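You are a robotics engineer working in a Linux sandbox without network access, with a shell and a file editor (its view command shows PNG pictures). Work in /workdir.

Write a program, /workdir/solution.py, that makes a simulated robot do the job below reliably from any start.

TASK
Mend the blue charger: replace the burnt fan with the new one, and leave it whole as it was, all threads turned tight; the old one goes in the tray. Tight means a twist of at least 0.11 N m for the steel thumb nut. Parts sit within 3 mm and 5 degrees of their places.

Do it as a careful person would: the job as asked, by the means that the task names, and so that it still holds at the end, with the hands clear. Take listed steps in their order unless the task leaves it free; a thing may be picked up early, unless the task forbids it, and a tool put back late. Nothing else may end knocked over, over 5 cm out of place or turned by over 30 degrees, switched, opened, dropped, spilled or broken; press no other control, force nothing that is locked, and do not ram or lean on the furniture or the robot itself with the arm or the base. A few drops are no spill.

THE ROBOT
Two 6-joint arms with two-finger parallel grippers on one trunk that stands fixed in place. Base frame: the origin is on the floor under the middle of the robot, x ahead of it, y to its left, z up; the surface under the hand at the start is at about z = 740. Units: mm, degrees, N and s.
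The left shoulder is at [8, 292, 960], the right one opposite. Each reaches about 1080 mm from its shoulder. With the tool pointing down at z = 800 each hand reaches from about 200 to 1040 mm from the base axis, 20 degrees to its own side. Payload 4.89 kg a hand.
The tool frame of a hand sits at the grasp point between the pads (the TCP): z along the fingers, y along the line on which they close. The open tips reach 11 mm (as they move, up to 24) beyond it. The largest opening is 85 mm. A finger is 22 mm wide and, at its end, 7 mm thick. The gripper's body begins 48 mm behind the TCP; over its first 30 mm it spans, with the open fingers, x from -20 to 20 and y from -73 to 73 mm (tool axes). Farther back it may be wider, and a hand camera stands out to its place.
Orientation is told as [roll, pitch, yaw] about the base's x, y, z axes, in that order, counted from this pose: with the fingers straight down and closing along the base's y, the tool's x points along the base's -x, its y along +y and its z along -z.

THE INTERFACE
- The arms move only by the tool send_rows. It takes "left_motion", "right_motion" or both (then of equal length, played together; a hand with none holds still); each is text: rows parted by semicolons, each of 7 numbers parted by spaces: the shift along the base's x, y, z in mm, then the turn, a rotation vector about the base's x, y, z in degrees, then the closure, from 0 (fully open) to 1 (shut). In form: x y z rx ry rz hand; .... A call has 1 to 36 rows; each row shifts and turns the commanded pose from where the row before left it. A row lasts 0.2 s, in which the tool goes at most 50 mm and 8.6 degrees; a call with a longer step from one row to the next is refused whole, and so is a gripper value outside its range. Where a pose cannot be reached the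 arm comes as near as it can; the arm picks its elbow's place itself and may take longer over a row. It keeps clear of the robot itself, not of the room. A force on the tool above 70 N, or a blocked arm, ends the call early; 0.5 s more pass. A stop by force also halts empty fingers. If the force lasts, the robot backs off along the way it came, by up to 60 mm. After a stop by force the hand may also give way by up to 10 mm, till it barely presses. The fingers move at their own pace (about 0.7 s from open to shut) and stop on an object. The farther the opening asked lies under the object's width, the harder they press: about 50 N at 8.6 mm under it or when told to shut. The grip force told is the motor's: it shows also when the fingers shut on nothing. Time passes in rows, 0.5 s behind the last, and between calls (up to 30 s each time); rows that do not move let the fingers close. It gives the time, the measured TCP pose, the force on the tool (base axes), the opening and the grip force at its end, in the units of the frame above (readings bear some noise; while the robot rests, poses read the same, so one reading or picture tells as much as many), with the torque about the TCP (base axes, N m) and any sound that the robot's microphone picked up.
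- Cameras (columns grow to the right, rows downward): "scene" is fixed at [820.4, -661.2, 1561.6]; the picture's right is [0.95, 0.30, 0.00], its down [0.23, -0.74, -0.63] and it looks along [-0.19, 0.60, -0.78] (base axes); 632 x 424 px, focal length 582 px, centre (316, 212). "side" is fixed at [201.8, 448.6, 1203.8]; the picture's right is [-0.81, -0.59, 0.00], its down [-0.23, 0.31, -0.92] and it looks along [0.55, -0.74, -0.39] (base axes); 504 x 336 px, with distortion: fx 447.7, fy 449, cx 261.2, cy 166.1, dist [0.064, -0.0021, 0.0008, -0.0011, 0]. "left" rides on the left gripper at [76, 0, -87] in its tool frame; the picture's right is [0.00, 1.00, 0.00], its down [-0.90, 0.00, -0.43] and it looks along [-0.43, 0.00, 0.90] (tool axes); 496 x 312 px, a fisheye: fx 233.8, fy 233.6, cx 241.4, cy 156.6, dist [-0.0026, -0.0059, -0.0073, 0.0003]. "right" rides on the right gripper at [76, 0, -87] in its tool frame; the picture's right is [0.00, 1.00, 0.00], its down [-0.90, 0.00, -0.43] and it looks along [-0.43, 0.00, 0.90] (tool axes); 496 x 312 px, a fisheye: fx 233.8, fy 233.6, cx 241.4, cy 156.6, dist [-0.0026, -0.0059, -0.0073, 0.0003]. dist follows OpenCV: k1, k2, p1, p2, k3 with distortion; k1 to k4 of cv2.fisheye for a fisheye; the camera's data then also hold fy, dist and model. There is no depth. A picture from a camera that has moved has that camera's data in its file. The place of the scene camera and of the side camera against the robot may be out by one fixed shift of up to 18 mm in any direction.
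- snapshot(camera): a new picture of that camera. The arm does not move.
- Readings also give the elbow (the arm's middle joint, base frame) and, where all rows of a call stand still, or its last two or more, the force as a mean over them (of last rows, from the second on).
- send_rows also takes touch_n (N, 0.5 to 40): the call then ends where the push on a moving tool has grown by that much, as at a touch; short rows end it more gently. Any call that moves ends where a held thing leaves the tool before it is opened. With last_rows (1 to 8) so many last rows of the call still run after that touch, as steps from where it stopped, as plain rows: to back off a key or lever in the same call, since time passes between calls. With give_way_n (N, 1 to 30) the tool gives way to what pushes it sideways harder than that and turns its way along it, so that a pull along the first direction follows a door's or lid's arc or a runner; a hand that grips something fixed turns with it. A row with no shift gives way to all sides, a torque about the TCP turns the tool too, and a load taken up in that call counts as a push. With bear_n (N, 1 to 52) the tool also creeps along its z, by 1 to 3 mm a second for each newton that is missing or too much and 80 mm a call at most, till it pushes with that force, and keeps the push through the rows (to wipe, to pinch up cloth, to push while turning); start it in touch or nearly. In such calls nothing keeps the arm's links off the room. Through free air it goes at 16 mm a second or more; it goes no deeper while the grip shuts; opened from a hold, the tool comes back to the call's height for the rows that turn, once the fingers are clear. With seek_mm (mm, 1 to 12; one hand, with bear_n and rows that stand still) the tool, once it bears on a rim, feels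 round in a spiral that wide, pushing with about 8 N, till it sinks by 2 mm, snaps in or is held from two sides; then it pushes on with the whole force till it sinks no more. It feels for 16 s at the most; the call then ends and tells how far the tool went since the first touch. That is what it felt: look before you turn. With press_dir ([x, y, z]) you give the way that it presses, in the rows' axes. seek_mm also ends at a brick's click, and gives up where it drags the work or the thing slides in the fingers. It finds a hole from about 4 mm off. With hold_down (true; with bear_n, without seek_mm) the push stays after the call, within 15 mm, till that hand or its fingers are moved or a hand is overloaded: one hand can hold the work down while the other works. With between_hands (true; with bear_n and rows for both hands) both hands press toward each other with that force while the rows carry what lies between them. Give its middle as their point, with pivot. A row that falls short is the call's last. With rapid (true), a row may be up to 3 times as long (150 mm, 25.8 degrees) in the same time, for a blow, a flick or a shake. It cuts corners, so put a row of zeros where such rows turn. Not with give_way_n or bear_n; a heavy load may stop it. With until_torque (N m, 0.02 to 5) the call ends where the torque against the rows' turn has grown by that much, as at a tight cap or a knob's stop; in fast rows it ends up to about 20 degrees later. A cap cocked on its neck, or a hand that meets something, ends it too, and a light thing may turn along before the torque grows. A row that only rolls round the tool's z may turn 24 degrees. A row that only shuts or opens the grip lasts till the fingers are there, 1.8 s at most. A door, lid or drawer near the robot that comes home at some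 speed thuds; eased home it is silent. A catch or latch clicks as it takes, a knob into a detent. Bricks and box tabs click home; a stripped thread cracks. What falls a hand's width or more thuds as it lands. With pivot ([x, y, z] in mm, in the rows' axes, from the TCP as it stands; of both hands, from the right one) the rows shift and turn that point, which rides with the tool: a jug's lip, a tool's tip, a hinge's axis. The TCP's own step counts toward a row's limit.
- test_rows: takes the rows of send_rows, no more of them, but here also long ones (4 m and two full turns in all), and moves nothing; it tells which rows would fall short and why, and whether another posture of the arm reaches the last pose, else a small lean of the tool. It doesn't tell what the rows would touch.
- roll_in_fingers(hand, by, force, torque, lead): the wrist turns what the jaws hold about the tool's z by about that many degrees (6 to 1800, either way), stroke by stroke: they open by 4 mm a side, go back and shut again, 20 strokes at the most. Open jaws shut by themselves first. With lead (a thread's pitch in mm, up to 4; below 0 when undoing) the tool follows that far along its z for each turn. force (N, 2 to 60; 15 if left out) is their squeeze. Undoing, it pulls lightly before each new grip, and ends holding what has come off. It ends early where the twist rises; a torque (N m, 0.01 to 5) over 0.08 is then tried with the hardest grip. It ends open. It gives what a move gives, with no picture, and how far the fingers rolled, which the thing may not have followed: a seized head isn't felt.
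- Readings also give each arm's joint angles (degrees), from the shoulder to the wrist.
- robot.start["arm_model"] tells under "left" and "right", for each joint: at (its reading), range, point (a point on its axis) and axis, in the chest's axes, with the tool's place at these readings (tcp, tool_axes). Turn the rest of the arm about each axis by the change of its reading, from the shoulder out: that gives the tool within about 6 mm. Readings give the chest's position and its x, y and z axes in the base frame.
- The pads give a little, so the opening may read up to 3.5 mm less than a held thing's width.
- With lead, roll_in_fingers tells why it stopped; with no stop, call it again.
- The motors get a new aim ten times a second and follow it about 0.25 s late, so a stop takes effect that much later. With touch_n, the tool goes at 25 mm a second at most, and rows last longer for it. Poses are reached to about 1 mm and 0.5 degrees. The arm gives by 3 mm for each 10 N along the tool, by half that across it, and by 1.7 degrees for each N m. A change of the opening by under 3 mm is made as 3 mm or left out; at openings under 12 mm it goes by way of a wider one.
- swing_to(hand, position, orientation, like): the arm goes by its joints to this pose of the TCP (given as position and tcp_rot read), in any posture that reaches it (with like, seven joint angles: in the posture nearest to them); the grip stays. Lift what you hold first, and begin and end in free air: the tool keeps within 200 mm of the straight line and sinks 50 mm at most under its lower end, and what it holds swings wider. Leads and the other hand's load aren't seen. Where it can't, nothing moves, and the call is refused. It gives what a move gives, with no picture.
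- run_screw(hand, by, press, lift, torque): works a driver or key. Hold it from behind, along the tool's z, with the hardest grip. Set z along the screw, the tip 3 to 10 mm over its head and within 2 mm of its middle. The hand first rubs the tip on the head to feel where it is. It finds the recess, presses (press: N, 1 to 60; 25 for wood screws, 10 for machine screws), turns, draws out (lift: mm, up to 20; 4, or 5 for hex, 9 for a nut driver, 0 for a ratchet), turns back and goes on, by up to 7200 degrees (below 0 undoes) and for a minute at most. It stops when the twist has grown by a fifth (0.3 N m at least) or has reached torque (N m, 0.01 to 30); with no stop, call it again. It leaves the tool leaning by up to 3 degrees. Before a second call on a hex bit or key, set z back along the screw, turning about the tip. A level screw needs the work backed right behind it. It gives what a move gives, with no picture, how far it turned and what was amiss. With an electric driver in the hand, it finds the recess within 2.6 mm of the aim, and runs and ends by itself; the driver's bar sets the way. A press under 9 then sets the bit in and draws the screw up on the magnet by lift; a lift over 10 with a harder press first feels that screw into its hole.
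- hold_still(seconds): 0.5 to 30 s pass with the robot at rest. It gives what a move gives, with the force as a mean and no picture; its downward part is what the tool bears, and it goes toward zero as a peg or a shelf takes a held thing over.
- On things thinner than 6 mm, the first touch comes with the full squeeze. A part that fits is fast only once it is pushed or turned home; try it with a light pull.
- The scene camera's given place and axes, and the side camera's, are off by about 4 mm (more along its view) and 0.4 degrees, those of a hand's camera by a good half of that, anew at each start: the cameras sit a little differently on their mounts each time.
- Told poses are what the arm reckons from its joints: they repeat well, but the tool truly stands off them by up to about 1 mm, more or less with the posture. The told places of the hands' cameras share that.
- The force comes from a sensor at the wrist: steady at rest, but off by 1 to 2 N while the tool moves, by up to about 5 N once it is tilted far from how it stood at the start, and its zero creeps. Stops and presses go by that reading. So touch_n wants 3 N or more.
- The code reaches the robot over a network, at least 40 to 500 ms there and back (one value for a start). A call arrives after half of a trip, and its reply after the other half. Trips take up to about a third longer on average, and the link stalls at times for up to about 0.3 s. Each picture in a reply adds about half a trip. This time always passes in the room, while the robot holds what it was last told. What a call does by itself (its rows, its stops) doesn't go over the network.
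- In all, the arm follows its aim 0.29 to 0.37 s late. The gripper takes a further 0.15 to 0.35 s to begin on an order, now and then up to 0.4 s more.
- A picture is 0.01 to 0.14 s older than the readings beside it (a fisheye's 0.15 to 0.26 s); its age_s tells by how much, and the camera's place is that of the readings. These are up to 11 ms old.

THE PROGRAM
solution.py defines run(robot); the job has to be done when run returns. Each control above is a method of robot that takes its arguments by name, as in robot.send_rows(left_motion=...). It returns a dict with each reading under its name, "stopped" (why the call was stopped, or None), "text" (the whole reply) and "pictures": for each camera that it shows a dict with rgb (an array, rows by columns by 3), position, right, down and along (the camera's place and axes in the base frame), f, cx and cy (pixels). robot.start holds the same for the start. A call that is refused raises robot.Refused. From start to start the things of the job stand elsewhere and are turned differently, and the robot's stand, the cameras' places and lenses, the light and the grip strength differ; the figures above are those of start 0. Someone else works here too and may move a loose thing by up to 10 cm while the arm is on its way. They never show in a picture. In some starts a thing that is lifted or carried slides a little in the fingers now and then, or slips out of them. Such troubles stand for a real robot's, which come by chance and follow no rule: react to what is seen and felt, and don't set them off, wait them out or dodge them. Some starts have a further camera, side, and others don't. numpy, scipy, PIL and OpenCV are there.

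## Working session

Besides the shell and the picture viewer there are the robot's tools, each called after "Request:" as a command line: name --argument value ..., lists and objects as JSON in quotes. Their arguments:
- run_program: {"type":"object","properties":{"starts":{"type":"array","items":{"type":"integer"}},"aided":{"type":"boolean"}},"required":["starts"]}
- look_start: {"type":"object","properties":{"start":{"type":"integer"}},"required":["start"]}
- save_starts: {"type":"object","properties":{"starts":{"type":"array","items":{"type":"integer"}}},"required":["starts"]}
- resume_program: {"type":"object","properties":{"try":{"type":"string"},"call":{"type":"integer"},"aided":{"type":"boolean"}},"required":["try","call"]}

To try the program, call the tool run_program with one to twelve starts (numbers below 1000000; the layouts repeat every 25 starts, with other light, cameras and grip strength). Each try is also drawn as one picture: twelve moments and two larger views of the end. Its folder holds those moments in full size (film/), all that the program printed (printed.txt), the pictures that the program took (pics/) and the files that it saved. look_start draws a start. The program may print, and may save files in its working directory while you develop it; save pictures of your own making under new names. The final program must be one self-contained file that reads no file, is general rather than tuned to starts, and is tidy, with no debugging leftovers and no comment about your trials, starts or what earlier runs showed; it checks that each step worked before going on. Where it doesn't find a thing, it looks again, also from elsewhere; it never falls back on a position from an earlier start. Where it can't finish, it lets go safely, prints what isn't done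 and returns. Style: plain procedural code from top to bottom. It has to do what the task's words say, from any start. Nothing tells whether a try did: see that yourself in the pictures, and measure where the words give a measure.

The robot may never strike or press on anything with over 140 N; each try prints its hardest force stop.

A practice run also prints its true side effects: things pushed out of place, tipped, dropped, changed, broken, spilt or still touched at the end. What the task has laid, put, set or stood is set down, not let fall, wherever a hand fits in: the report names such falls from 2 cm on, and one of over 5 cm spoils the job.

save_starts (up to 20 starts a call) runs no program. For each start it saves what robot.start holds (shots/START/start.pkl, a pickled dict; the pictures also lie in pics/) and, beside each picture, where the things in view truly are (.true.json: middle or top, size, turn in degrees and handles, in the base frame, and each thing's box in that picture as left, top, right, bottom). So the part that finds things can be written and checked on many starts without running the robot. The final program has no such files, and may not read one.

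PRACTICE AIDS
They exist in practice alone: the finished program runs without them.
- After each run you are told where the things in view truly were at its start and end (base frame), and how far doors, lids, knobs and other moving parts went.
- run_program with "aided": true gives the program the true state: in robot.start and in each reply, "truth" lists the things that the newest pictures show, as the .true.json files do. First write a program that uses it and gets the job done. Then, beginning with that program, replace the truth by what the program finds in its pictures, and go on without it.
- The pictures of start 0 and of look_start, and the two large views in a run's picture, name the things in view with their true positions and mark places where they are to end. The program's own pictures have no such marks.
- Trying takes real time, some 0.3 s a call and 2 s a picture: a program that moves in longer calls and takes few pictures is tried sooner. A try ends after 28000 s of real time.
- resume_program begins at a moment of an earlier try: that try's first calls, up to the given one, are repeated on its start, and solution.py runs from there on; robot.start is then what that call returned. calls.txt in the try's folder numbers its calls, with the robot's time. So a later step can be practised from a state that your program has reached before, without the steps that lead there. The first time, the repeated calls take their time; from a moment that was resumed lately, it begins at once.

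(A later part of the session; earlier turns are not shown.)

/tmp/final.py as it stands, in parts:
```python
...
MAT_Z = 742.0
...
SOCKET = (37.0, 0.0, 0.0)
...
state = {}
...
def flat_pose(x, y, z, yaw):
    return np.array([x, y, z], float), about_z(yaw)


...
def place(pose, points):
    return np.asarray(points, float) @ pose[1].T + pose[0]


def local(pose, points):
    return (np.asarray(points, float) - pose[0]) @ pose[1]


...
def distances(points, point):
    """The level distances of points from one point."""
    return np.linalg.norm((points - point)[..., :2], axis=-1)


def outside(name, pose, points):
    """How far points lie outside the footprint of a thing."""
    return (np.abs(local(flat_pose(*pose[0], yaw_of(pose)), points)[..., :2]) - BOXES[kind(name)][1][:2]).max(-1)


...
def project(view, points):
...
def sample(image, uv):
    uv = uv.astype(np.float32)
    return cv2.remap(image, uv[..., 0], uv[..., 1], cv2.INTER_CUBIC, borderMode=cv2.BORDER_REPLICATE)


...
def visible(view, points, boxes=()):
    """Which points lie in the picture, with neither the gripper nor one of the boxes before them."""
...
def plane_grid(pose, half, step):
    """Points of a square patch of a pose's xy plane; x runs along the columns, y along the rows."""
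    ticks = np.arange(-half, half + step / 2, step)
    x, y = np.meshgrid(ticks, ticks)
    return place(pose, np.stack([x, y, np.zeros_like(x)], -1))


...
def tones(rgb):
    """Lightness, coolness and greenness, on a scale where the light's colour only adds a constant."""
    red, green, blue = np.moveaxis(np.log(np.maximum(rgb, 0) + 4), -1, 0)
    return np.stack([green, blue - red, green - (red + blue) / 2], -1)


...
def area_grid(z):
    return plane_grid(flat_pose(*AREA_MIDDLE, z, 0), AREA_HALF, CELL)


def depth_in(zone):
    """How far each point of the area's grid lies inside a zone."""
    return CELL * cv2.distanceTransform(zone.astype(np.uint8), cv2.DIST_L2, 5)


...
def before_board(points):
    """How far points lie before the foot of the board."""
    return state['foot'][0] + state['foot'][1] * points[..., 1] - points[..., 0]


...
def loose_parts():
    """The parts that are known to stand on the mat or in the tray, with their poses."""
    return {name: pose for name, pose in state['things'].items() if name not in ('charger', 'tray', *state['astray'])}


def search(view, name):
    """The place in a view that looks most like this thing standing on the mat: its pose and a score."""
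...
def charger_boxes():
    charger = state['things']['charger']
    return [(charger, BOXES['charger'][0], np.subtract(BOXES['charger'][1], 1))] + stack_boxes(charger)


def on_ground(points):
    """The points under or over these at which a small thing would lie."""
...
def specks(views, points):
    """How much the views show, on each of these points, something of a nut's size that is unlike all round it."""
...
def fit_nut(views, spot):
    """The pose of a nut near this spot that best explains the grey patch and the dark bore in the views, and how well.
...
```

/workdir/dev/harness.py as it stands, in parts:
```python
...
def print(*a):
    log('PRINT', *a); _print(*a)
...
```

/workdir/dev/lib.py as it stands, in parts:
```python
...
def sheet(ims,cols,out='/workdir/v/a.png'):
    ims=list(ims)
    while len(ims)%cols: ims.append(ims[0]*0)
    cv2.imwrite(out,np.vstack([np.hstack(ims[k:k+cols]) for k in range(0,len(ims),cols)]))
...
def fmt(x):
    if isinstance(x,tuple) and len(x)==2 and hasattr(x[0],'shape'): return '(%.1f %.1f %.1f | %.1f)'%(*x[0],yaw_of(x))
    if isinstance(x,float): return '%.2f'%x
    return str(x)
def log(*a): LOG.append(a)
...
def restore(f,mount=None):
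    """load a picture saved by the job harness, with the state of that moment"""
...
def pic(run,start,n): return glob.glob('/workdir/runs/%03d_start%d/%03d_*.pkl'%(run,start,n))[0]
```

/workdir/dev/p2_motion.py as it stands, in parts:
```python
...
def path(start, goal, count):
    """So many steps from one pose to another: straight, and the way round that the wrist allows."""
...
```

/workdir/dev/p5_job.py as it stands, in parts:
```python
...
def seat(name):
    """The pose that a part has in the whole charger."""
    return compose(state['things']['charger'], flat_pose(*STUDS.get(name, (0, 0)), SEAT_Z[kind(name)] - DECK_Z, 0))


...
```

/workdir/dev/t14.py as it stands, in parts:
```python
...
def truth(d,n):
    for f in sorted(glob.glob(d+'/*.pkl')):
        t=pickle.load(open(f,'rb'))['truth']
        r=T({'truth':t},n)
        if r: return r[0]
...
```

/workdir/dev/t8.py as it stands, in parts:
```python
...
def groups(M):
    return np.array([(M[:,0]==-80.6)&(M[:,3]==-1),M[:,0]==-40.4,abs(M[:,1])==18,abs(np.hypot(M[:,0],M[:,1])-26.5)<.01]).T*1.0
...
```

Request:
run_program --starts '[420,421,422,423,424,425]' --aided true

```text
start 420: the program ran to its end; ended at 1232 s after 596 calls; force stops 0; side effects: none; picture: runs/048_start420/film.png
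truly, at the start (base frame, mm): blue charger middle [835.0, -43.0, 795.0], turned -92.0 degrees; new fan middle [621.0, -45.0, 754.0], turned -52.0 degrees; white dust filter middle [835.0, -43.0, 828.0], turned -92.0 degrees; grey finger guard middle [835.0, -43.0, 837.0], turned -92.0 degrees; steel thumb nut middle [811.0, -17.0, 848.0], turned -92.0 degrees; steel thumb nut middle [859.0, -69.0, 848.0], turned -92.0 degrees; burnt fan middle [835.0, -47.0, 810.0], turned -92.0 degrees; tray top [710.0, 140.0, 746.0], turned -90.0 degrees; silver finned converter middle [694.0, 260.0, 752.0], turned 3.0 degrees; brown return box right front ear middle [607.0, 350.0, 741.0], turned to -0.0 degrees (shut 90.0, open 0.0); brown return box right side middle [676.0, 349.0, 741.0], turned to 0.0 degrees (shut 90.0, open 0.0); brown return box right back ear middle [743.0, 350.0, 741.0], turned to 0.0 degrees (shut 90.0, open 0.0); tray middle [710.0, 140.0, 754.0], turned -90.0 degrees; brown return box front wall middle [608.0, 450.0, 741.0], turned to -0.0 degrees (shut 90.0, open 0.0); brown return box wall top middle [585.0, 450.0, 741.0], turned to -0.0 degrees (shut 90.0, open 0.0); brown return box middle [676.0, 450.0, 741.0], turned -90.0 degrees
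truly, at the end (base frame, mm): blue charger middle [835.0, -43.0, 795.0], turned -92.0 degrees; new fan middle [835.0, -47.0, 810.0], turned -92.0 degrees; white dust filter middle [835.0, -43.0, 828.0], turned -93.0 degrees; grey finger guard middle [835.0, -43.0, 837.0], turned -93.0 degrees; steel thumb nut middle [811.0, -17.0, 848.0], turned -73.0 degrees; steel thumb nut middle [859.0, -69.0, 848.0], turned 112.0 degrees; burnt fan middle [709.0, 140.0, 758.0], turned -90.0 degrees; tray top [710.0, 140.0, 746.0], turned -90.0 degrees; tray middle [710.0, 140.0, 754.0], turned -90.0 degrees; silver finned converter middle [694.0, 260.0, 752.0], turned 3.0 degrees; brown return box inner wall middle [563.0, 450.0, 741.0], turned to 0.0 degrees (shut 90.0, open 0.0); brown return box right side middle [676.0, 349.0, 741.0], turned to 0.0 degrees (shut 90.0, open 0.0); brown return box right back ear middle [743.0, 350.0, 741.0], turned to 0.0 degrees (shut 90.0, open 0.0); brown return box wall top middle [585.0, 450.0, 741.0], turned to -0.0 degrees (shut 90.0, open 0.0); brown return box front wall middle [608.0, 450.0, 741.0], turned to -0.0 degrees (shut 90.0, open 0.0); brown return box right front ear middle [607.0, 350.0, 741.0], turned to -0.0 degrees (shut 90.0, open 0.0)
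truly, parts that move: brown return box right front ear turns from 90 (shut) to 0 (open) degrees: -0 at the start, -0 to -0 on the way, -0 at the end; brown return box right side turns from 90 (shut) to 0 (open) degrees: 0 at the start, 0 to 0 on the way, 0 at the end; brown return box right back ear turns from 90 (shut) to 0 (open) degrees: 0 at the start, 0 to 0 on the way, 0 at the end; brown return box front wall turns from 90 (shut) to 0 (open) degrees: -0 at the start, -0 to -0 on the way, -0 at the end; brown return box wall top turns from 90 (shut) to 0 (open) degrees: -0 at the start, -0 to -0 on the way, -0 at the end; brown return box inner wall turns from 90 (shut) to 0 (open) degrees: 0 at the start, 0 to 0 on the way, 0 at the end; brown return box left front ear turns from 90 (shut) to 0 (open) degrees: -0 at the start, -0 to -0 on the way, -0 at the end; brown return box left side turns from 90 (shut) to 0 (open) degrees: 0 at the start, 0 to 0 on the way, 0 at the end
Mishap: the nut 1 slipped out of the fingers.
Mishap: the nut 2 slipped out of the fingers.
Done: the new fan is in, both nuts are tight and the burnt fan is in the tray.

start 421: the program ran to its end; ended at 906 s after 530 calls; force stops 0; side effects: none; picture: runs/048_start421/film.png
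truly, at the start (base frame, mm): blue charger middle [743.0, -95.0, 795.0], turned -134.0 degrees; new fan middle [735.0, -263.0, 754.0], turned 131.0 degrees; white dust filter middle [743.0, -95.0, 828.0], turned -134.0 degrees; grey finger guard middle [743.0, -95.0, 837.0], turned -134.0 degrees; steel thumb nut middle [742.0, -60.0, 848.0], turned -134.0 degrees; steel thumb nut middle [743.0, -130.0, 848.0], turned -134.0 degrees; burnt fan middle [739.0, -98.0, 810.0], turned -134.0 degrees; tray top [710.0, 90.0, 746.0], turned -90.0 degrees; silver finned converter middle [694.0, 210.0, 752.0], turned 3.0 degrees; brown return box right front ear middle [607.0, 300.0, 741.0], turned to -0.0 degrees (shut 90.0, open 0.0); tray middle [710.0, 90.0, 754.0], turned -90.0 degrees; brown return box right side middle [676.0, 299.0, 741.0], turned to 0.0 degrees (shut 90.0, open 0.0); brown return box inner wall middle [563.0, 400.0, 741.0], turned to 0.0 degrees (shut 90.0, open 0.0); brown return box right back ear middle [743.0, 300.0, 741.0], turned to 0.0 degrees (shut 90.0, open 0.0); brown return box wall top middle [585.0, 400.0, 741.0], turned to -0.0 degrees (shut 90.0, open 0.0); brown return box front wall middle [608.0, 400.0, 741.0], turned to -0.0 degrees (shut 90.0, open 0.0)
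truly, at the end (base frame, mm): blue charger middle [742.0, -96.0, 795.0], turned -134.0 degrees; new fan middle [740.0, -99.0, 810.0], turned -134.0 degrees; white dust filter middle [742.0, -95.0, 828.0], turned -134.0 degrees; grey finger guard middle [742.0, -96.0, 837.0], turned -134.0 degrees; steel thumb nut middle [741.0, -60.0, 848.0], turned 122.0 degrees; steel thumb nut middle [743.0, -131.0, 848.0], turned -42.0 degrees; burnt fan middle [709.0, 91.0, 758.0], turned -90.0 degrees; tray top [710.0, 90.0, 746.0], turned -90.0 degrees; tray middle [710.0, 90.0, 754.0], turned -90.0 degrees; silver finned converter middle [694.0, 210.0, 752.0], turned 3.0 degrees; brown return box inner wall middle [563.0, 400.0, 741.0], turned to 0.0 degrees (shut 90.0, open 0.0); brown return box right side middle [676.0, 299.0, 741.0], turned to 0.0 degrees (shut 90.0, open 0.0); brown return box right back ear middle [743.0, 300.0, 741.0], turned to 0.0 degrees (shut 90.0, open 0.0); brown return box wall top middle [585.0, 400.0, 741.0], turned to -0.0 degrees (shut 90.0, open 0.0); brown return box left front ear middle [607.0, 500.0, 741.0], turned to -0.0 degrees (shut 90.0, open 0.0); brown return box right front ear middle [607.0, 300.0, 741.0], turned to -0.0 degrees (shut 90.0, open 0.0)
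truly, parts that move: brown return box right front ear turns from 90 (shut) to 0 (open) degrees: -0 at the start, -0 to -0 on the way, -0 at the end; brown return box right side turns from 90 (shut) to 0 (open) degrees: 0 at the start, 0 to 0 on the way, 0 at the end; brown return box inner wall turns from 90 (shut) to 0 (open) degrees: 0 at the start, 0 to 0 on the way, 0 at the end; brown return box right back ear turns from 90 (shut) to 0 (open) degrees: 0 at the start, 0 to 0 on the way, 0 at the end; brown return box wall top turns from 90 (shut) to 0 (open) degrees: -0 at the start, -0 to -0 on the way, -0 at the end; brown return box front wall turns from 90 (shut) to 0 (open) degrees: -0 at the start, -0 to -0 on the way, -0 at the end; brown return box left front ear turns from 90 (shut) to 0 (open) degrees: -0 at the start, -0 to -0 on the way, -0 at the end; brown return box left side turns from 90 (shut) to 0 (open) degrees: 0 at the start, 0 to 0 on the way, 0 at the end
Mishap: the nut 1 slipped out of the fingers.
Mishap: the nut 1 slipped out of the fingers.
Mishap: the hand could not reach its aim.
Mishap: the hand could not reach its aim.
Done: the new fan is in, both nuts are tight and the burnt fan is in the tray.

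start 422: the program ran to its end; ended at 1016 s after 538 calls; force stops 0; side effects: none; picture: runs/048_start422/film.png
truly, at the start (base frame, mm): blue charger middle [644.0, -126.0, 795.0], turned -94.0 degrees; new fan middle [774.0, -151.0, 754.0], turned 99.0 degrees; white dust filter middle [644.0, -126.0, 828.0], turned -94.0 degrees; grey finger guard middle [644.0, -126.0, 837.0], turned -94.0 degrees; steel thumb nut middle [620.0, -99.0, 848.0], turned -94.0 degrees; steel thumb nut middle [667.0, -152.0, 848.0], turned -94.0 degrees; burnt fan middle [643.0, -130.0, 810.0], turned -94.0 degrees; tray top [630.0, 99.0, 746.0], turned -101.0 degrees; tray middle [630.0, 99.0, 754.0], turned -101.0 degrees; silver finned converter middle [694.0, 311.0, 752.0], turned 3.0 degrees; brown return box right front ear middle [606.0, 400.0, 741.0], turned to -0.0 degrees (shut 90.0, open 0.0); brown return box right side middle [676.0, 400.0, 741.0], turned to 0.0 degrees (shut 90.0, open 0.0); brown return box right back ear middle [743.0, 400.0, 741.0], turned to 0.0 degrees (shut 90.0, open 0.0); fan leaflet middle [983.0, 47.0, 874.0], turned -87.0 degrees; brown return box right lid wing middle [809.0, 410.0, 741.0], turned to 0.0 degrees (shut 90.0, open 0.0)
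truly, at the end (base frame, mm): blue charger middle [643.0, -125.0, 795.0], turned -94.0 degrees; new fan middle [643.0, -129.0, 810.0], turned -93.0 degrees; white dust filter middle [644.0, -125.0, 828.0], turned -93.0 degrees; grey finger guard middle [644.0, -125.0, 837.0], turned -93.0 degrees; steel thumb nut middle [620.0, -99.0, 848.0], turned -155.0 degrees; steel thumb nut middle [667.0, -152.0, 848.0], turned -131.0 degrees; burnt fan middle [630.0, 99.0, 758.0], turned -101.0 degrees; tray top [630.0, 99.0, 746.0], turned -101.0 degrees; tray middle [630.0, 99.0, 754.0], turned -101.0 degrees; brown return box inner wall middle [563.0, 500.0, 741.0], turned to 0.0 degrees (shut 90.0, open 0.0); silver finned converter middle [694.0, 311.0, 752.0], turned 3.0 degrees; brown return box wall top middle [585.0, 500.0, 741.0], turned to -0.0 degrees (shut 90.0, open 0.0); brown return box front wall middle [607.0, 500.0, 741.0], turned to -0.0 degrees (shut 90.0, open 0.0); brown return box right front ear middle [606.0, 400.0, 741.0], turned to -0.0 degrees (shut 90.0, open 0.0); brown return box left front ear middle [606.0, 601.0, 741.0], turned to -0.0 degrees (shut 90.0, open 0.0); fan leaflet middle [983.0, 47.0, 874.0], turned -87.0 degrees
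truly, parts that move: brown return box right front ear turns from 90 (shut) to 0 (open) degrees: -0 at the start, -0 to -0 on the way, -0 at the end; brown return box right side turns from 90 (shut) to 0 (open) degrees: 0 at the start, 0 to 0 on the way, 0 at the end; brown return box right back ear turns from 90 (shut) to 0 (open) degrees: 0 at the start, 0 to 0 on the way, 0 at the end; brown return box right lid wing turns from 90 (shut) to 0 (open) degrees: 0 at the start, 0 to 0 on the way, 0 at the end; brown return box inner wall turns from 90 (shut) to 0 (open) degrees: 0 at the start, 0 to 0 on the way, 0 at the end; brown return box wall top turns from 90 (shut) to 0 (open) degrees: -0 at the start, -0 to -0 on the way, -0 at the end; brown return box front wall turns from 90 (shut) to 0 (open) degrees: -0 at the start, -0 to -0 on the way, -0 at the end; brown return box left front ear turns from 90 (shut) to 0 (open) degrees: -0 at the start, -0 to -0 on the way, -0 at the end
Mishap: the nut 1 slipped out of the fingers.
Mishap: the nut 2 slipped out of the fingers.
Done: the new fan is in, both nuts are tight and the burnt fan is in the tray.

start 423: the program ran to its end; ended at 1164 s after 697 calls; force stops 0; side effects: none; picture: runs/048_start423/film.png
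truly, at the start (base frame, mm): blue charger middle [668.0, -177.0, 795.0], turned -77.0 degrees; new fan middle [795.0, -284.0, 754.0], turned -6.0 degrees; white dust filter middle [668.0, -177.0, 828.0], turned -77.0 degrees; grey finger guard middle [668.0, -177.0, 837.0], turned -77.0 degrees; steel thumb nut middle [638.0, -158.0, 848.0], turned -77.0 degrees; steel thumb nut middle [698.0, -196.0, 848.0], turned -77.0 degrees; burnt fan middle [669.0, -181.0, 810.0], turned -77.0 degrees; tray top [709.0, 40.0, 746.0], turned -90.0 degrees; silver finned converter middle [694.0, 161.0, 752.0], turned 3.0 degrees; tray middle [709.0, 40.0, 754.0], turned -90.0 degrees; brown return box right front ear middle [607.0, 250.0, 741.0], turned to -0.0 degrees (shut 90.0, open 0.0); brown return box right side middle [676.0, 250.0, 741.0], turned to 0.0 degrees (shut 90.0, open 0.0); brown return box right back ear middle [743.0, 250.0, 741.0], turned to 0.0 degrees (shut 90.0, open 0.0); brown return box inner wall middle [563.0, 350.0, 741.0], turned to 0.0 degrees (shut 90.0, open 0.0); three-legged ferrite core middle [705.0, -805.0, 769.0], turned -87.0 degrees; brown return box wall top middle [585.0, 350.0, 741.0], turned to -0.0 degrees (shut 90.0, open 0.0)
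truly, at the end (base frame, mm): blue charger middle [665.0, -176.0, 795.0], turned -75.0 degrees; new fan middle [667.0, -181.0, 810.0], turned -75.0 degrees; white dust filter middle [666.0, -176.0, 828.0], turned -75.0 degrees; grey finger guard middle [666.0, -176.0, 837.0], turned -75.0 degrees; steel thumb nut middle [635.0, -158.0, 848.0], turned -163.0 degrees; steel thumb nut middle [696.0, -194.0, 848.0], turned 106.0 degrees; burnt fan middle [709.0, 40.0, 758.0], turned -90.0 degrees; tray top [710.0, 40.0, 746.0], turned -90.0 degrees; tray middle [710.0, 40.0, 754.0], turned -90.0 degrees; silver finned converter middle [694.0, 161.0, 752.0], turned 3.0 degrees; brown return box right side middle [676.0, 250.0, 741.0], turned to 0.0 degrees (shut 90.0, open 0.0); brown return box right back ear middle [743.0, 250.0, 741.0], turned to 0.0 degrees (shut 90.0, open 0.0); brown return box left front ear middle [606.0, 451.0, 741.0], turned to -0.0 degrees (shut 90.0, open 0.0); fan leaflet middle [1029.0, -126.0, 874.0], turned -96.0 degrees; brown return box right front ear middle [607.0, 250.0, 741.0], turned to -0.0 degrees (shut 90.0, open 0.0); brown return box inner wall middle [563.0, 350.0, 741.0], turned to 0.0 degrees (shut 90.0, open 0.0)
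truly, parts that move: brown return box right front ear turns from 90 (shut) to 0 (open) degrees: -0 at the start, -0 to -0 on the way, -0 at the end; brown return box right side turns from 90 (shut) to 0 (open) degrees: 0 at the start, 0 to 0 on the way, 0 at the end; brown return box right back ear turns from 90 (shut) to 0 (open) degrees: 0 at the start, 0 to 0 on the way, 0 at the end; brown return box inner wall turns from 90 (shut) to 0 (open) degrees: 0 at the start, 0 to 0 on the way, 0 at the end; brown return box wall top turns from 90 (shut) to 0 (open) degrees: -0 at the start, -0 to -0 on the way, -0 at the end; brown return box left front ear turns from 90 (shut) to 0 (open) degrees: -0 at the start, -0 to -0 on the way, -0 at the end; brown return box front wall turns from 90 (shut) to 0 (open) degrees: -0 at the start, -0 to -0 on the way, -0 at the end; brown return box left side turns from 90 (shut) to 0 (open) degrees: 0 at the start, 0 to 0 on the way, 0 at the end
Mishap: the nut 1 slipped out of the fingers.
Mishap: the fingers met something beside the nut 1.
Mishap: the fingers met something beside the nut 1.
Mishap: the nut 2 slipped out of the fingers.
Done: the new fan is in, both nuts are tight and the burnt fan is in the tray.

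start 424: the program ran to its end; ended at 1065 s after 622 calls; force stops 0; side effects: none; picture: runs/048_start424/film.png
truly, at the start (base frame, mm): blue charger middle [713.0, -154.0, 795.0], turned -104.0 degrees; new fan middle [618.0, -315.0, 754.0], turned 159.0 degrees; white dust filter middle [713.0, -154.0, 828.0], turned -104.0 degrees; grey finger guard middle [713.0, -154.0, 837.0], turned -104.0 degrees; steel thumb nut middle [695.0, -124.0, 848.0], turned -104.0 degrees; steel thumb nut middle [731.0, -184.0, 848.0], turned -104.0 degrees; burnt fan middle [712.0, -158.0, 810.0], turned -104.0 degrees; tray top [875.0, -174.0, 746.0], turned 161.0 degrees; brown return box right front ear middle [657.0, 250.0, 741.0], turned to -0.0 degrees (shut 90.0, open 0.0); silver finned converter middle [744.0, 160.0, 752.0], turned 3.0 degrees; brown return box right side middle [726.0, 249.0, 741.0], turned to 0.0 degrees (shut 90.0, open 0.0); brown return box inner wall middle [613.0, 350.0, 741.0], turned to 0.0 degrees (shut 90.0, open 0.0); brown return box wall top middle [635.0, 350.0, 741.0], turned to -0.0 degrees (shut 90.0, open 0.0); brown return box front wall middle [658.0, 350.0, 741.0], turned to -0.0 degrees (shut 90.0, open 0.0); brown return box right back ear middle [793.0, 250.0, 741.0], turned to 0.0 degrees (shut 90.0, open 0.0); brown return box middle [726.0, 350.0, 741.0], turned -90.0 degrees
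truly, at the end (base frame, mm): blue charger middle [713.0, -154.0, 795.0], turned -104.0 degrees; new fan middle [712.0, -158.0, 810.0], turned -104.0 degrees; white dust filter middle [713.0, -154.0, 828.0], turned -104.0 degrees; grey finger guard middle [713.0, -154.0, 837.0], turned -104.0 degrees; steel thumb nut middle [695.0, -124.0, 848.0], turned 81.0 degrees; steel thumb nut middle [731.0, -184.0, 848.0], turned 15.0 degrees; burnt fan middle [876.0, -174.0, 758.0], turned 161.0 degrees; tray top [875.0, -174.0, 746.0], turned 161.0 degrees; tray middle [875.0, -174.0, 754.0], turned 161.0 degrees; fan leaflet middle [1090.0, -149.0, 874.0], turned -84.0 degrees; brown return box inner wall middle [613.0, 350.0, 741.0], turned to 0.0 degrees (shut 90.0, open 0.0); brown return box left front ear middle [657.0, 450.0, 741.0], turned to -0.0 degrees (shut 90.0, open 0.0); brown return box wall top middle [635.0, 350.0, 741.0], turned to -0.0 degrees (shut 90.0, open 0.0); brown return box front wall middle [658.0, 350.0, 741.0], turned to -0.0 degrees (shut 90.0, open 0.0); brown return box left side middle [726.0, 451.0, 741.0], turned to 0.0 degrees (shut 90.0, open 0.0)
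truly, parts that move: brown return box right front ear turns from 90 (shut) to 0 (open) degrees: -0 at the start, -0 to -0 on the way, -0 at the end; brown return box right side turns from 90 (shut) to 0 (open) degrees: 0 at the start, 0 to 0 on the way, 0 at the end; brown return box inner wall turns from 90 (shut) to 0 (open) degrees: 0 at the start, 0 to 0 on the way, 0 at the end; brown return box wall top turns from 90 (shut) to 0 (open) degrees: -0 at the start, -0 to -0 on the way, -0 at the end; brown return box front wall turns from 90 (shut) to 0 (open) degrees: -0 at the start, -0 to -0 on the way, -0 at the end; brown return box right back ear turns from 90 (shut) to 0 (open) degrees: 0 at the start, 0 to 0 on the way, 0 at the end; brown return box left front ear turns from 90 (shut) to 0 (open) degrees: -0 at the start, -0 to -0 on the way, -0 at the end; brown return box left side turns from 90 (shut) to 0 (open) degrees: 0 at the start, 0 to 0 on the way, 0 at the end
Mishap: the nut 1 has moved.
Mishap: the nut 1 slipped out of the fingers.
Mishap: the nut 2 slipped out of the fingers.
Done: the new fan is in, both nuts are tight and the burnt fan is in the tray.

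start 425: the program ran to its end; ended at 1006 s after 517 calls; force stops 0; side effects: none; picture: runs/048_start425/film.png
truly, at the start (base frame, mm): blue charger middle [622.0, -146.0, 795.0], turned -86.0 degrees; new fan middle [823.0, -61.0, 754.0], turned -100.0 degrees; white dust filter middle [622.0, -146.0, 828.0], turned -86.0 degrees; grey finger guard middle [622.0, -146.0, 837.0], turned -86.0 degrees; steel thumb nut middle [595.0, -122.0, 848.0], turned -86.0 degrees; steel thumb nut middle [648.0, -169.0, 848.0], turned -86.0 degrees; burnt fan middle [622.0, -150.0, 810.0], turned -86.0 degrees; tray top [709.0, 40.0, 746.0], turned -90.0 degrees; brown return box right front ear middle [607.0, 250.0, 741.0], turned to -0.0 degrees (shut 90.0, open 0.0); silver finned converter middle [694.0, 161.0, 752.0], turned 3.0 degrees; brown return box right side middle [676.0, 250.0, 741.0], turned to 0.0 degrees (shut 90.0, open 0.0); brown return box wall top middle [585.0, 350.0, 741.0], turned to -0.0 degrees (shut 90.0, open 0.0); brown return box front wall middle [607.0, 350.0, 741.0], turned to -0.0 degrees (shut 90.0, open 0.0); brown return box inner wall middle [563.0, 350.0, 741.0], turned to 0.0 degrees (shut 90.0, open 0.0); brown return box right back ear middle [743.0, 250.0, 741.0], turned to 0.0 degrees (shut 90.0, open 0.0); brown return box middle [676.0, 350.0, 741.0], turned -90.0 degrees
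truly, at the end (base frame, mm): blue charger middle [622.0, -146.0, 795.0], turned -86.0 degrees; new fan middle [622.0, -150.0, 810.0], turned -86.0 degrees; white dust filter middle [622.0, -145.0, 828.0], turned -86.0 degrees; grey finger guard middle [622.0, -145.0, 837.0], turned -86.0 degrees; steel thumb nut middle [666.0, -157.0, 806.0], turned 8.0 degrees; steel thumb nut middle [740.0, -221.0, 749.0], turned 48.0 degrees; burnt fan middle [710.0, 39.0, 758.0], turned -90.0 degrees; tray top [709.0, 40.0, 746.0], turned -90.0 degrees; tray middle [709.0, 40.0, 754.0], turned -90.0 degrees; brown return box left front ear middle [606.0, 451.0, 741.0], turned to -0.0 degrees (shut 90.0, open 0.0); brown return box inner wall middle [563.0, 350.0, 741.0], turned to 0.0 degrees (shut 90.0, open 0.0); fan leaflet middle [1015.0, -146.0, 874.0], turned -93.0 degrees; brown return box wall top middle [585.0, 350.0, 741.0], turned to -0.0 degrees (shut 90.0, open 0.0); brown return box front wall middle [607.0, 350.0, 741.0], turned to -0.0 degrees (shut 90.0, open 0.0); silver finned converter middle [694.0, 161.0, 752.0], turned 3.0 degrees; brown return box left side middle [676.0, 451.0, 741.0], turned to 0.0 degrees (shut 90.0, open 0.0)
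truly, parts that move: brown return box right front ear turns from 90 (shut) to 0 (open) degrees: -0 at the start, -0 to -0 on the way, -0 at the end; brown return box right side turns from 90 (shut) to 0 (open) degrees: 0 at the start, 0 to 0 on the way, 0 at the end; brown return box wall top turns from 90 (shut) to 0 (open) degrees: -0 at the start, -0 to -0 on the way, -0 at the end; brown return box front wall turns from 90 (shut) to 0 (open) degrees: -0 at the start, -0 to -0 on the way, -0 at the end; brown return box inner wall turns from 90 (shut) to 0 (open) degrees: 0 at the start, 0 to 0 on the way, 0 at the end; brown return box right back ear turns from 90 (shut) to 0 (open) degrees: 0 at the start, 0 to 0 on the way, 0 at the end; brown return box left front ear turns from 90 (shut) to 0 (open) degrees: -0 at the start, -0 to -0 on the way, -0 at the end; brown return box left side turns from 90 (shut) to 0 (open) degrees: 0 at the start, 0 to 0 on the way, 0 at the end
Mishap: the nut 1 slipped out of the fingers.
Stopped: lost. Not done: screw the first nut tight, screw the second nut tight.
```

```bash
cd /workdir/runs; for s in 421 423 425; do echo "== $s"; grep -E "Mishap|CHAOS (drop|lost)|fetch|carry|nut fit|speck|close|!!" 048_start$s/log.txt | grep -v "carry 90[45]" | cut -c1-150 | head -28; done; grep -h "stroke.*True" 048_*/log.txt | cut -c1-150
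```

```text
== 421
 125s c63 p12 CHAOS drop nut 1 (709.8 -45.6 905.1 | 110.2) [([742.0, -35.0, 805.0], -82.0, 180), ([743.0, -130.0, 848.0], -134.0, 0)]
 125s c63 p12 PRINT Mishap: the nut 1 slipped out of the fingers.
 160s c88 p21 speck [745.  -32.5 798. ] 0.52
 182s c107 p29 close 0.54
 182s c107 p29 nut fit (741.5 -34.0 812.0 | 180.0) 180.00 0.85
 182s c109 p29 fetch nut 1 (745.9 -26.4 824.5 | -120.0) 30.00 (1.4 0.0 -15.2 | -63.4) (90, 60.0) -44.46 1.03
 206s c122 p29 carry 899.70
 208s c123 p29 !! None stopped in row 2 (right hand): the held thing left the tool; the commanded pose is now the measured one [744.8, -27.4, 899.3] [
 208s c123 p29 PRINT Mishap: the nut 1 slipped out of the fingers.
 213s c127 p29 PRINT Mishap: the hand could not reach its aim.
 217s c131 p29 PRINT Mishap: the hand could not reach its aim.
 244s c156 p38 speck [745. -40. 798.] 0.39
 266s c175 p46 close 0.39
 266s c175 p46 nut fit (747.0 -40.0 798.0 | 0.0) 0.00 0.80
 266s c177 p46 fetch nut 1 (749.1 -36.3 829.1 | -120.0) 0.00 (4.3 0.0 -31.1 | 120.0) (0, 0.0) 15.57 8.11
 290s c190 p46 carry 903.80
 330s c218 p55 speck [610. -70. 742.] 0.78
 352s c237 p63 close 0.82
 352s c237 p63 nut fit (609.5 -70.5 742.0 | 0.0) 0.00 1.00
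 661s c412 p94 !! None stopped in row 2 (right hand): it sank and bears again, or is held from two sides; the commanded pose is now the measured one [
== 423
 130s c62 p12 CHAOS drop nut 1 (789.9 -140.4 905.3 | 161.1) [([736.0, -141.0, 749.0], 26.0, 52), ([698.0, -195.0, 848.0], -77.0, 0)]
 130s c62 p12 PRINT Mishap: the nut 1 slipped out of the fingers.
 168s c87 p21 speck [ 655. -130.  798.] 0.37
 193s c106 p29 close 0.30
 193s c106 p29 speck [ 647.5 -157.5  841. ] 0.34
 215s c125 p37 close 0.28
 215s c125 p37 speck [ 735.  -142.5  742. ] 0.32
 236s c144 p45 close 0.41
 236s c144 p45 nut fit (732.1 -147.0 745.3 | 60.0) 56.00 0.86
 236s c146 p45 fetch nut 1 (741.1 -131.5 768.2 | -120.0) 16.00 (10.9 0.0 -27.0 | 90.0) (0, 40.0) 14.76 0.22
 257s c157 p45 PRINT Mishap: the fingers met something beside the nut 1.
 292s c182 p54 speck [ 735.  -142.5  742. ] 0.32
 316s c201 p62 close 0.44
 316s c201 p62 nut fit (731.6 -147.0 745.3 | 60.0) 56.00 0.86
 316s c203 p62 fetch nut 1 (740.4 -131.8 768.6 | 60.0) 26.00 (-5.6 0.0 -28.6 | -90.0) (0, -30.0) 15.19 0.14
 342s c214 p62 PRINT Mishap: the fingers met something beside the nut 1.
 378s c239 p71 speck [ 652.5 -132.5  798. ] 0.32
 403s c258 p79 close 0.29
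 403s c258 p79 speck [ 735.  -142.5  742. ] 0.31
 425s c277 p87 close 0.44
 425s c277 p87 nut fit (731.1 -146.7 745.3 | 54.0) 56.00 0.87
 425s c279 p87 fetch nut 1 (747.7 -136.0 772.7 | 86.5) 39.55 (2.9 0.0 -33.6 | -118.5) (0, -20.0) 2.97 3.05
 449s c290 p87 carry 827.60
 494s c318 p96 speck [767.5 -77.5 742. ] 0.78
 518s c337 p104 close 0.83
 518s c337 p104 nut fit (767.0 -79.5 742.0 | 0.0) 0.00 0.99
 620s c385 p107 CHAOS drop nut 2 (819.6 -189.6 904.8 | 157.5) [([768.0, -79.0, 749.0], 85.0, 0), ([819.0, -191.0, 749.0], 52.0, 0)]
 620s c385 p107 PRINT Mishap: the nut 2 slipped out of the fingers.
== 425
 548s c240 p41 CHAOS drop nut 1 (582.2 -128.3 913.1 | 177.0) [([666.0, -157.0, 806.0], 8.0, 90), ([740.0, -221.0, 749.0], 48.0, 0)]
 548s c240 p41 PRINT Mishap: the nut 1 slipped out of the fingers.
 598s c265 p50 speck [ 607.5 -100.   798. ] 0.32
 630s c284 p58 close 0.31
 630s c284 p58 speck [ 600. -140.  841.] 0.31
 659s c303 p66 close 0.30
 659s c303 p66 speck [ 622.5 -140.   841. ] 0.29
 688s c322 p74 speck [622.5 -95.  798. ] 0.30
 719s c341 p82 speck [ 617.5 -147.5  841. ] 0.31
 751s c360 p90 close 0.37
 751s c360 p90 speck [ 602.5 -177.5  798. ] 0.31
 780s c379 p98 close 0.31
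 780s c379 p98 speck [650.   12.5 746. ] 0.30
 809s c398 p106 speck [ 605.  -157.5  841. ] 0.31
 841s c417 p114 close 0.31
 841s c417 p114 speck [ 640.  -177.5  798. ] 0.29
 871s c436 p122 speck [632.5 -75.  798. ] 0.37
 904s c455 p130 close 0.29
 904s c455 p130 speck [ 667.5 -157.5  798. ] 0.31
 933s c474 p138 close 0.30
 933s c474 p138 speck [632.5 -97.5 798. ] 0.30
 941s c478 p138 CHAOS lost nut 1 [([666.0, -157.0, 806.0], 8.0, 90), ([740.0, -221.0, 749.0], 48.0, 0)]
1017s c500 p109 stroke 2169.50 True [-0.04, 0.09, -0.08] [0.7, -0.1, 0.8] stopped in row 17 (right hand): the torque grew by the amount asked; the com
1193s c575 p114 stroke 2175.30 True [0.05, 0.15, -0.08] [0.6, -0.5, 0.1] stopped in row 18 (right hand): the torque grew by the amount asked; the comm
 743s c444 p95 stroke 2163.20 True [0.09, -0.08, -0.06] [-0.8, 0.3, 1.0] stopped in row 16 (right hand): the torque grew by the amount asked; the comm
 870s c506 p99 stroke 2173.30 True [-0.03, 0.01, -0.07] [0.3, -0.7, 0.6] stopped in row 17 (right hand): the torque grew by the amount asked; the comm
 711s c369 p62 stroke 2171.50 True [-0.01, 0.06, -0.11] [-0.7, -0.8, 1.1] stopped in row 17 (right hand): the torque grew by the amount asked; the com
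 942s c500 p84 stroke 1974.40 True [0.06, 0.01, -0.01] [-0.2, 0.1, 0.2] stopped in row 29 (right hand): the torque grew by the amount asked; the comma
 974s c513 p84 stroke 2049.10 True [-0.12, 0.1, -0.07] [0.7, -0.3, 0.0] stopped in row 8 (right hand): the torque grew by the amount asked; the comman
 999s c612 p151 stroke 2179.60 True [0.04, 0.07, -0.05] [-0.3, 0.4, 0.0] stopped in row 18 (right hand): the torque grew by the amount asked; the comm
1131s c676 p155 stroke 2171.30 True [-0.08, -0.05, -0.06] [-0.9, -0.6, 0.5] stopped in row 17 (right hand): the torque grew by the amount asked; the c
 804s c461 p98 stroke 2178.80 True [-0.03, -0.11, -0.07] [-1.8, -0.3, 0.6] stopped in row 18 (right hand): the torque grew by the amount asked; the co
1030s c599 p120 stroke 2167.80 True [0.02, -0.1, -0.05] [-1.2, -0.6, 0.7] stopped in row 17 (right hand): the torque grew by the amount asked; the com
```

```bash
cd /workdir/dev; cat > t66.py <<'EOF'
from lib import *
ims=[]
for n0 in (43,131):
  for n in range(n0,n0+8):
    v=restore(pic(48,425,n))
    g=plane_grid(flat_pose(650,-150,806,0),60,0.7)
    im=np.ascontiguousarray(np.clip(sample(v['rgb'],project(v,g))[...,::-1]*1.2,0,255).astype(np.uint8))
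    ims.append(im)
sheet(ims,8)
vs=[restore(pic(48,425,n)) for n in range(131,139)]
print(state['stack'],state['nuts'],fmt(state['things']['charger']), local(state['things']['charger'],[666,-157,806]))
p,s=fit_nut(vs,np.array([667.5,-157.5,798])); print(fmt(p) if p else None,s)
EOF
python3 t66.py
```

```text
['new fan', 'filter', 'guard'] [] (621.0 -144.3 798.0 | -85.7) [16.01 43.88  8.  ]
(672.8 -159.9 801.3 | 156.0) 0.6528157591819763
```

View /workdir/v/a.png

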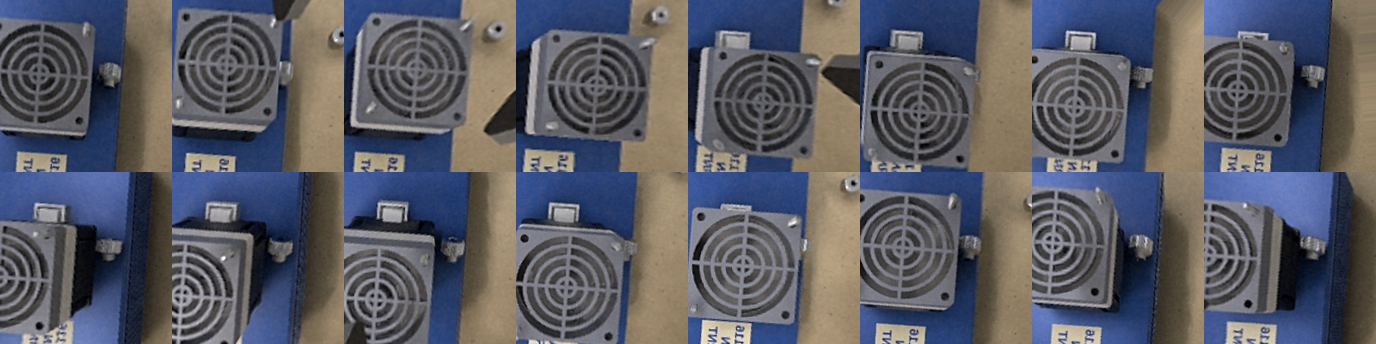

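```bash
cd /workdir/dev; cat > t67.py <<'EOF'
from lib import *
import re,pickle,sys
def collect():
    out=[]
    for d in sorted(glob.glob('/workdir/runs/0[34]*_start*')):
        run,s=int(d.split('/')[-1][:3]),int(d.split('start')[-1])
        if run<39 or not os.path.exists(d+'/log.txt'): continue
        L=open(d+'/log.txt').read().split('\n'); seen=set()
        for i,l in enumerate(L):
            if ' speck ' not in l: continue
            n=int(l.split()[2][1:])
            if n in seen or ' close ' in L[i-1] or 'nut fit' in L[i-1] or 'nut stances' in L[i-1]: continue
            seen.add(n); truth=None
            for m in L[i:]:
                a=re.search(r'located nut \d \(([-\d.]+) ([-\d.]+) ([-\d.]+)',m) or re.search(r'CHAOS lost nut \d \[\(\[([-\d.]+), ([-\d.]+), ([-\d.]+)',m)
                if a: truth=np.array(list(map(float,a.groups()))); break
                if 'Stopped' in m: break
            fs=[pic(run,s,k) for k in range(n-7,n+1)]
            if truth is not None and truth[2]>700 and all('circle' in f for f in fs): out.append(dict(key='%d:%d:%d'%(run,s,n),files=fs,truth=truth))
    return out
def grey_blobs(views, points):
    points = points + (0, 0, 5)
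    hull, count = np.ones(points.shape[:2], np.float32), 0
    for view in views:
        cool = tones(sample(view['soft'], project(view, points)))[..., 1] - state['mat'][1]
        seen = visible(view, points, charger_boxes())
        hull, count = np.minimum(hull, np.where(seen, np.minimum(cool, 1.1 - cool), 1)), count + seen
    hull = np.float32(np.clip(hull, 0, 0.5) * (count > 1))
    small, large = (cv2.morphologyEx(hull, cv2.MORPH_OPEN, cv2.getStructuringElement(cv2.MORPH_ELLIPSE, (k, k))) for k in (3, 9))
    return cv2.GaussianBlur(small - large, (0, 0), 0.8)
if __name__=='__main__':
    cs=collect(); print(len(cs)); R=[]
    for c in cs:
        vs=[restore(f) for f in c['files']]
        pts=on_ground(area_grid(MAT_Z))
        if min(math.dist(v['pose'][0][:2],c['truth'][:2]) for v in vs)>130: continue
        mask=before_board(pts)>0
        for name,pose in [*loose_parts().items(),*((nut,seat(nut)) for nut in state['nuts'])]: mask&=outside(name,pose,pts)>=8
        mask&=distances(pts,place(state['things']['charger'],SOCKET))>=15
        off=depth_in(~state['area'])
        near=distances(pts,c['truth'])<12; far=distances(pts,c['truth'])>25
        a=specks(vs,pts)-0.09*(pts[...,2]==MAT_Z)-off/1000; b=grey_blobs(vs,pts)-off/1000
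        row=[(x*mask)[w].max() for x in (a,b) for w in (near,far)]
        k=np.unravel_index((b*mask*far).argmax(),b.shape)
        R.append(dict(c,a=np.float16(a*mask),b=np.float16(b*mask),near=near,far=far,row=row,z=pts[...,2],fp=pts[k],fpl=local(state['things']['charger'],pts[k])))
    pickle.dump(R,open('/tmp/speckcases.pkl','wb'))
    print(len(R),'\n',np.percentile([r['row'] for r in R],[0,5,25,50,75,95,100],axis=0))
    for r in R:
        x=r['row']
        if x[0]<max(0.3,x[1]) or x[2]<x[3] or x[2]<0.15: print(r['key'],r['truth'],np.array(x),r['fpl'].round())
EOF
time python3 t67.py | cut -c1-120 | head -70
```

```text
115
114 
 [[0.27 0.26 0.01 0.25]
 [0.33 0.33 0.14 0.26]
 [0.71 0.36 0.18 0.29]
 [0.75 0.38 0.2  0.31]
 [0.77 0.4  0.22 0.32]
 [0.78 0.43 0.27 0.36]
 [0.81 0.48 0.3  0.41]]
41:401:102 [ 733.2 -163.5  750. ] [0.56 0.36 0.21 0.3 ] [-334.   -7.  -56.]
41:401:119 [ 532.5 -203.2  750. ] [0.75 0.41 0.23 0.33] [228.  -3. -56.]
41:401:136 [548.7 -68.5 750. ] [0.7  0.36 0.19 0.3 ] [  19. -199.  -56.]
41:401:153 [ 539.2 -131.   750. ] [0.73 0.4  0.21 0.31] [  27. -201.  -56.]
41:401:170 [ 740.4 -238.   750. ] [0.71 0.43 0.21 0.33] [212. 111. -56.]
41:401:187 [ 800.5 -249.   742. ] [0.74 0.34 0.21 0.34] [-41.  22.  -0.]
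41:402:84 [ 787.8 -167.2  750. ] [0.74 0.41 0.16 0.31] [202.  82. -56.]
41:402:101 [736.9  68.  750. ] [0.72 0.42 0.17 0.28] [-27.  27.  43.]
41:402:118 [818.9 -98.5 750. ] [0.74 0.37 0.16 0.3 ] [228. 194. -56.]
41:402:135 [ 710.  -178.5  742. ] [0.75 0.39 0.19 0.31] [208.  96. -56.]
41:402:153 [ 800.5 -171.5  756. ] [0.78 0.39 0.24 0.31] [210. 108. -56.]
41:402:170 [ 771.5 -166.4  750. ] [0.74 0.41 0.21 0.35] [ 13. -46.  -0.]
41:402:187 [744. -71. 756.] [0.79 0.42 0.21 0.29] [229. 199. -56.]
41:402:204 [ 550.  -180.2  750. ] [0.77 0.37 0.2  0.31] [  55. -141.  -56.]
41:402:221 [ 800.5 -140.   742. ] [0.77 0.4  0.19 0.31] [202.  82. -56.]
41:402:244 [544.  92. 756.] [0.78 0.34 0.26 0.31] [ -99. -103.  -56.]
41:402:261 [ 631.1 -179.7  750. ] [0.69 0.37 0.2  0.3 ] [182. -17. -56.]
41:402:278 [791.8 -86.5 750. ] [0.74 0.4  0.18 0.29] [221. 156. -56.]
41:402:295 [688.3  83.7 750. ] [0.75 0.34 0.15 0.27] [-108.  -99.  -56.]
41:402:312 [730.9  20.5 750. ] [0.74 0.4  0.18 0.28] [ -56. -109.  -56.]
41:402:329 [630.8  88.8 750. ] [0.74 0.36 0.2  0.29] [-247.  369.  -56.]
41:402:346 [ 740.  -148.5  742. ] [0.74 0.42 0.21 0.3 ] [207.  95. -56.]
41:403:22 [ 704.3 -188.2  750. ] [0.75 0.36 0.22 0.3 ] [226. -95. -56.]
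41:403:39 [690.8 108.6 750. ] [0.72 0.36 0.16 0.29] [-140.  -76.  -56.]
41:403:56 [ 659. -129.  742.] [0.76 0.35 0.23 0.28] [  24. -161.  -56.]
41:403:76 [860.   11.2 750. ] [0.77 0.44 0.18 0.28] [ -72. -107.  -56.]
41:403:93 [ 660. -229.  742.] [0.77 0.33 0.22 0.28] [ 180. -190.  -56.]
41:415:22 [739.  30. 742.] [0.78 0.39 0.2  0.28] [  93. -268.  -56.]
41:416:55 [750.5 -70.  742. ] [0.76 0.43 0.16 0.31] [-342.   27.  -56.]
41:416:78 [ 677.5 -107.   798. ] [0.4  0.37 0.27 0.32] [-309.  -66.  -56.]
41:416:95 [750.5 -10.  742. ] [0.77 0.4  0.19 0.27] [ -38. -114.  -56.]
41:417:21 [ 739.  -253.5  742. ] [0.77 0.34 0.2  0.32] [-398.  -63.  -56.]
41:417:168 [836.5  36.  756. ] [0.81 0.4  0.24 0.26] [-203. -276.  -56.]
41:417:185 [ 691.3 -272.8  750. ] [0.71 0.37 0.08 0.35] [82. 48. -0.]
41:417:202 [ 785.5 -276.   756. ] [0.79 0.39 0.24 0.34] [-335.  -15.  -56.]
41:417:219 [ 672.7 -230.   750. ] [0.76 0.4  0.2  0.36] [61. 48. -0.]
41:417:236 [ 758.  -276.8  750. ] [0.76 0.37 0.22 0.33] [-338.  -50.  -56.]
41:417:253 [ 720.5 -329.   742. ] [0.77 0.33 0.2  0.36] [25. 16. 43.]
43:501:55 [ 719.5 -224.5  750. ] [0.69 0.36 0.18 0.32] [-298.   28.  -56.]
43:501:72 [542.3   3.6 750. ] [0.76 0.41 0.17 0.32] [-293.  187.  -56.]
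43:501:89 [551.  -68.3 750. ] [0.73 0.36 0.17 0.3 ] [ -23. -207.  -56.]
43:501:106 [ 538.7 -130.   750. ] [0.72 0.4  0.18 0.31] [-296.   15.  -56.]
43:501:123 [ 750.4 -239.5  750. ] [0.75 0.4  0.18 0.32] [-277.   45.  -56.]
43:501:140 [ 540. -210.  742.] [0.78 0.4  0.2  0.33] [-245. -203.  -56.]
43:503:54 [ 647.6 -133.8  750. ] [0.72 0.41 0.14 0.29] [  25. -163.  -56.]
43:503:71 [ 842.1 -131.8  750. ] [0.71 0.43 0.17 0.41] [-76.  22.  -0.]
43:503:88 [ 799.  -148.5  742. ] [0.72 0.37 0.2  0.27] [-221.  102.  -56.]
43:511:50 [718.8  77.6 750. ] [0.71 0.39 0.18 0.28] [  65. -182.  -56.]
43:511:67 [ 820.5 -208.5  742. ] [0.76 0.4  0.2  0.3 ] [225.  40. -56.]
45:514:55 [628.  -47.4 750. ] [0.73 0.33 0.2  0.31] [  10. -178.  -56.]
45:514:72 [ 568.7 -306.6  750. ] [0.76 0.4  0.23 0.31] [226. -47. -56.]
45:514:89 [ 750.5 -320.   742. ] [0.78 0.41 0.18 0.31] [159. 167. -56.]
45:517:23 [787.5 -55.4 750. ] [0.68 0.38 0.11 0.25] [-192. -279.  -56.]
45:517:40 [ 748.1 -309.8  750. ] [0.72 0.37 0.15 0.32] [ 135. -207.  -56.]
45:517:57 [735.4 -11.  750. ] [0.73 0.35 0.16 0.29] [-265. -264.  -56.]
45:517:74 [668.3   7.7 750. ] [0.7  0.37 0.11 0.39] [-17. -12.  43.]
45:517:91 [ 709. -275.  742.] [0.78 0.36 0.22 0.33] [ 143. -177.  -56.]
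45:521:51 [ 786.  -221.9  750. ] [0.71 0.4  0.21 0.33] [-228. -186.  -56.]
45:521:68 [ 832.5 -403.   756. ] [0.6  0.35 0.05 0.31] [105. 229. -56.]
45:521:85 [ 841.6 -434.8  750. ] [0.49 0.26 0.01 0.3 ] [ 64. 279. -56.]
45:521:102 [ 592.8 -165.7  750. ] [0.75 0.38 0.18 0.31] [-227. -136.  -56.]
real	7m15.486s
user	7m27.519s
sys	0m22.053s
```

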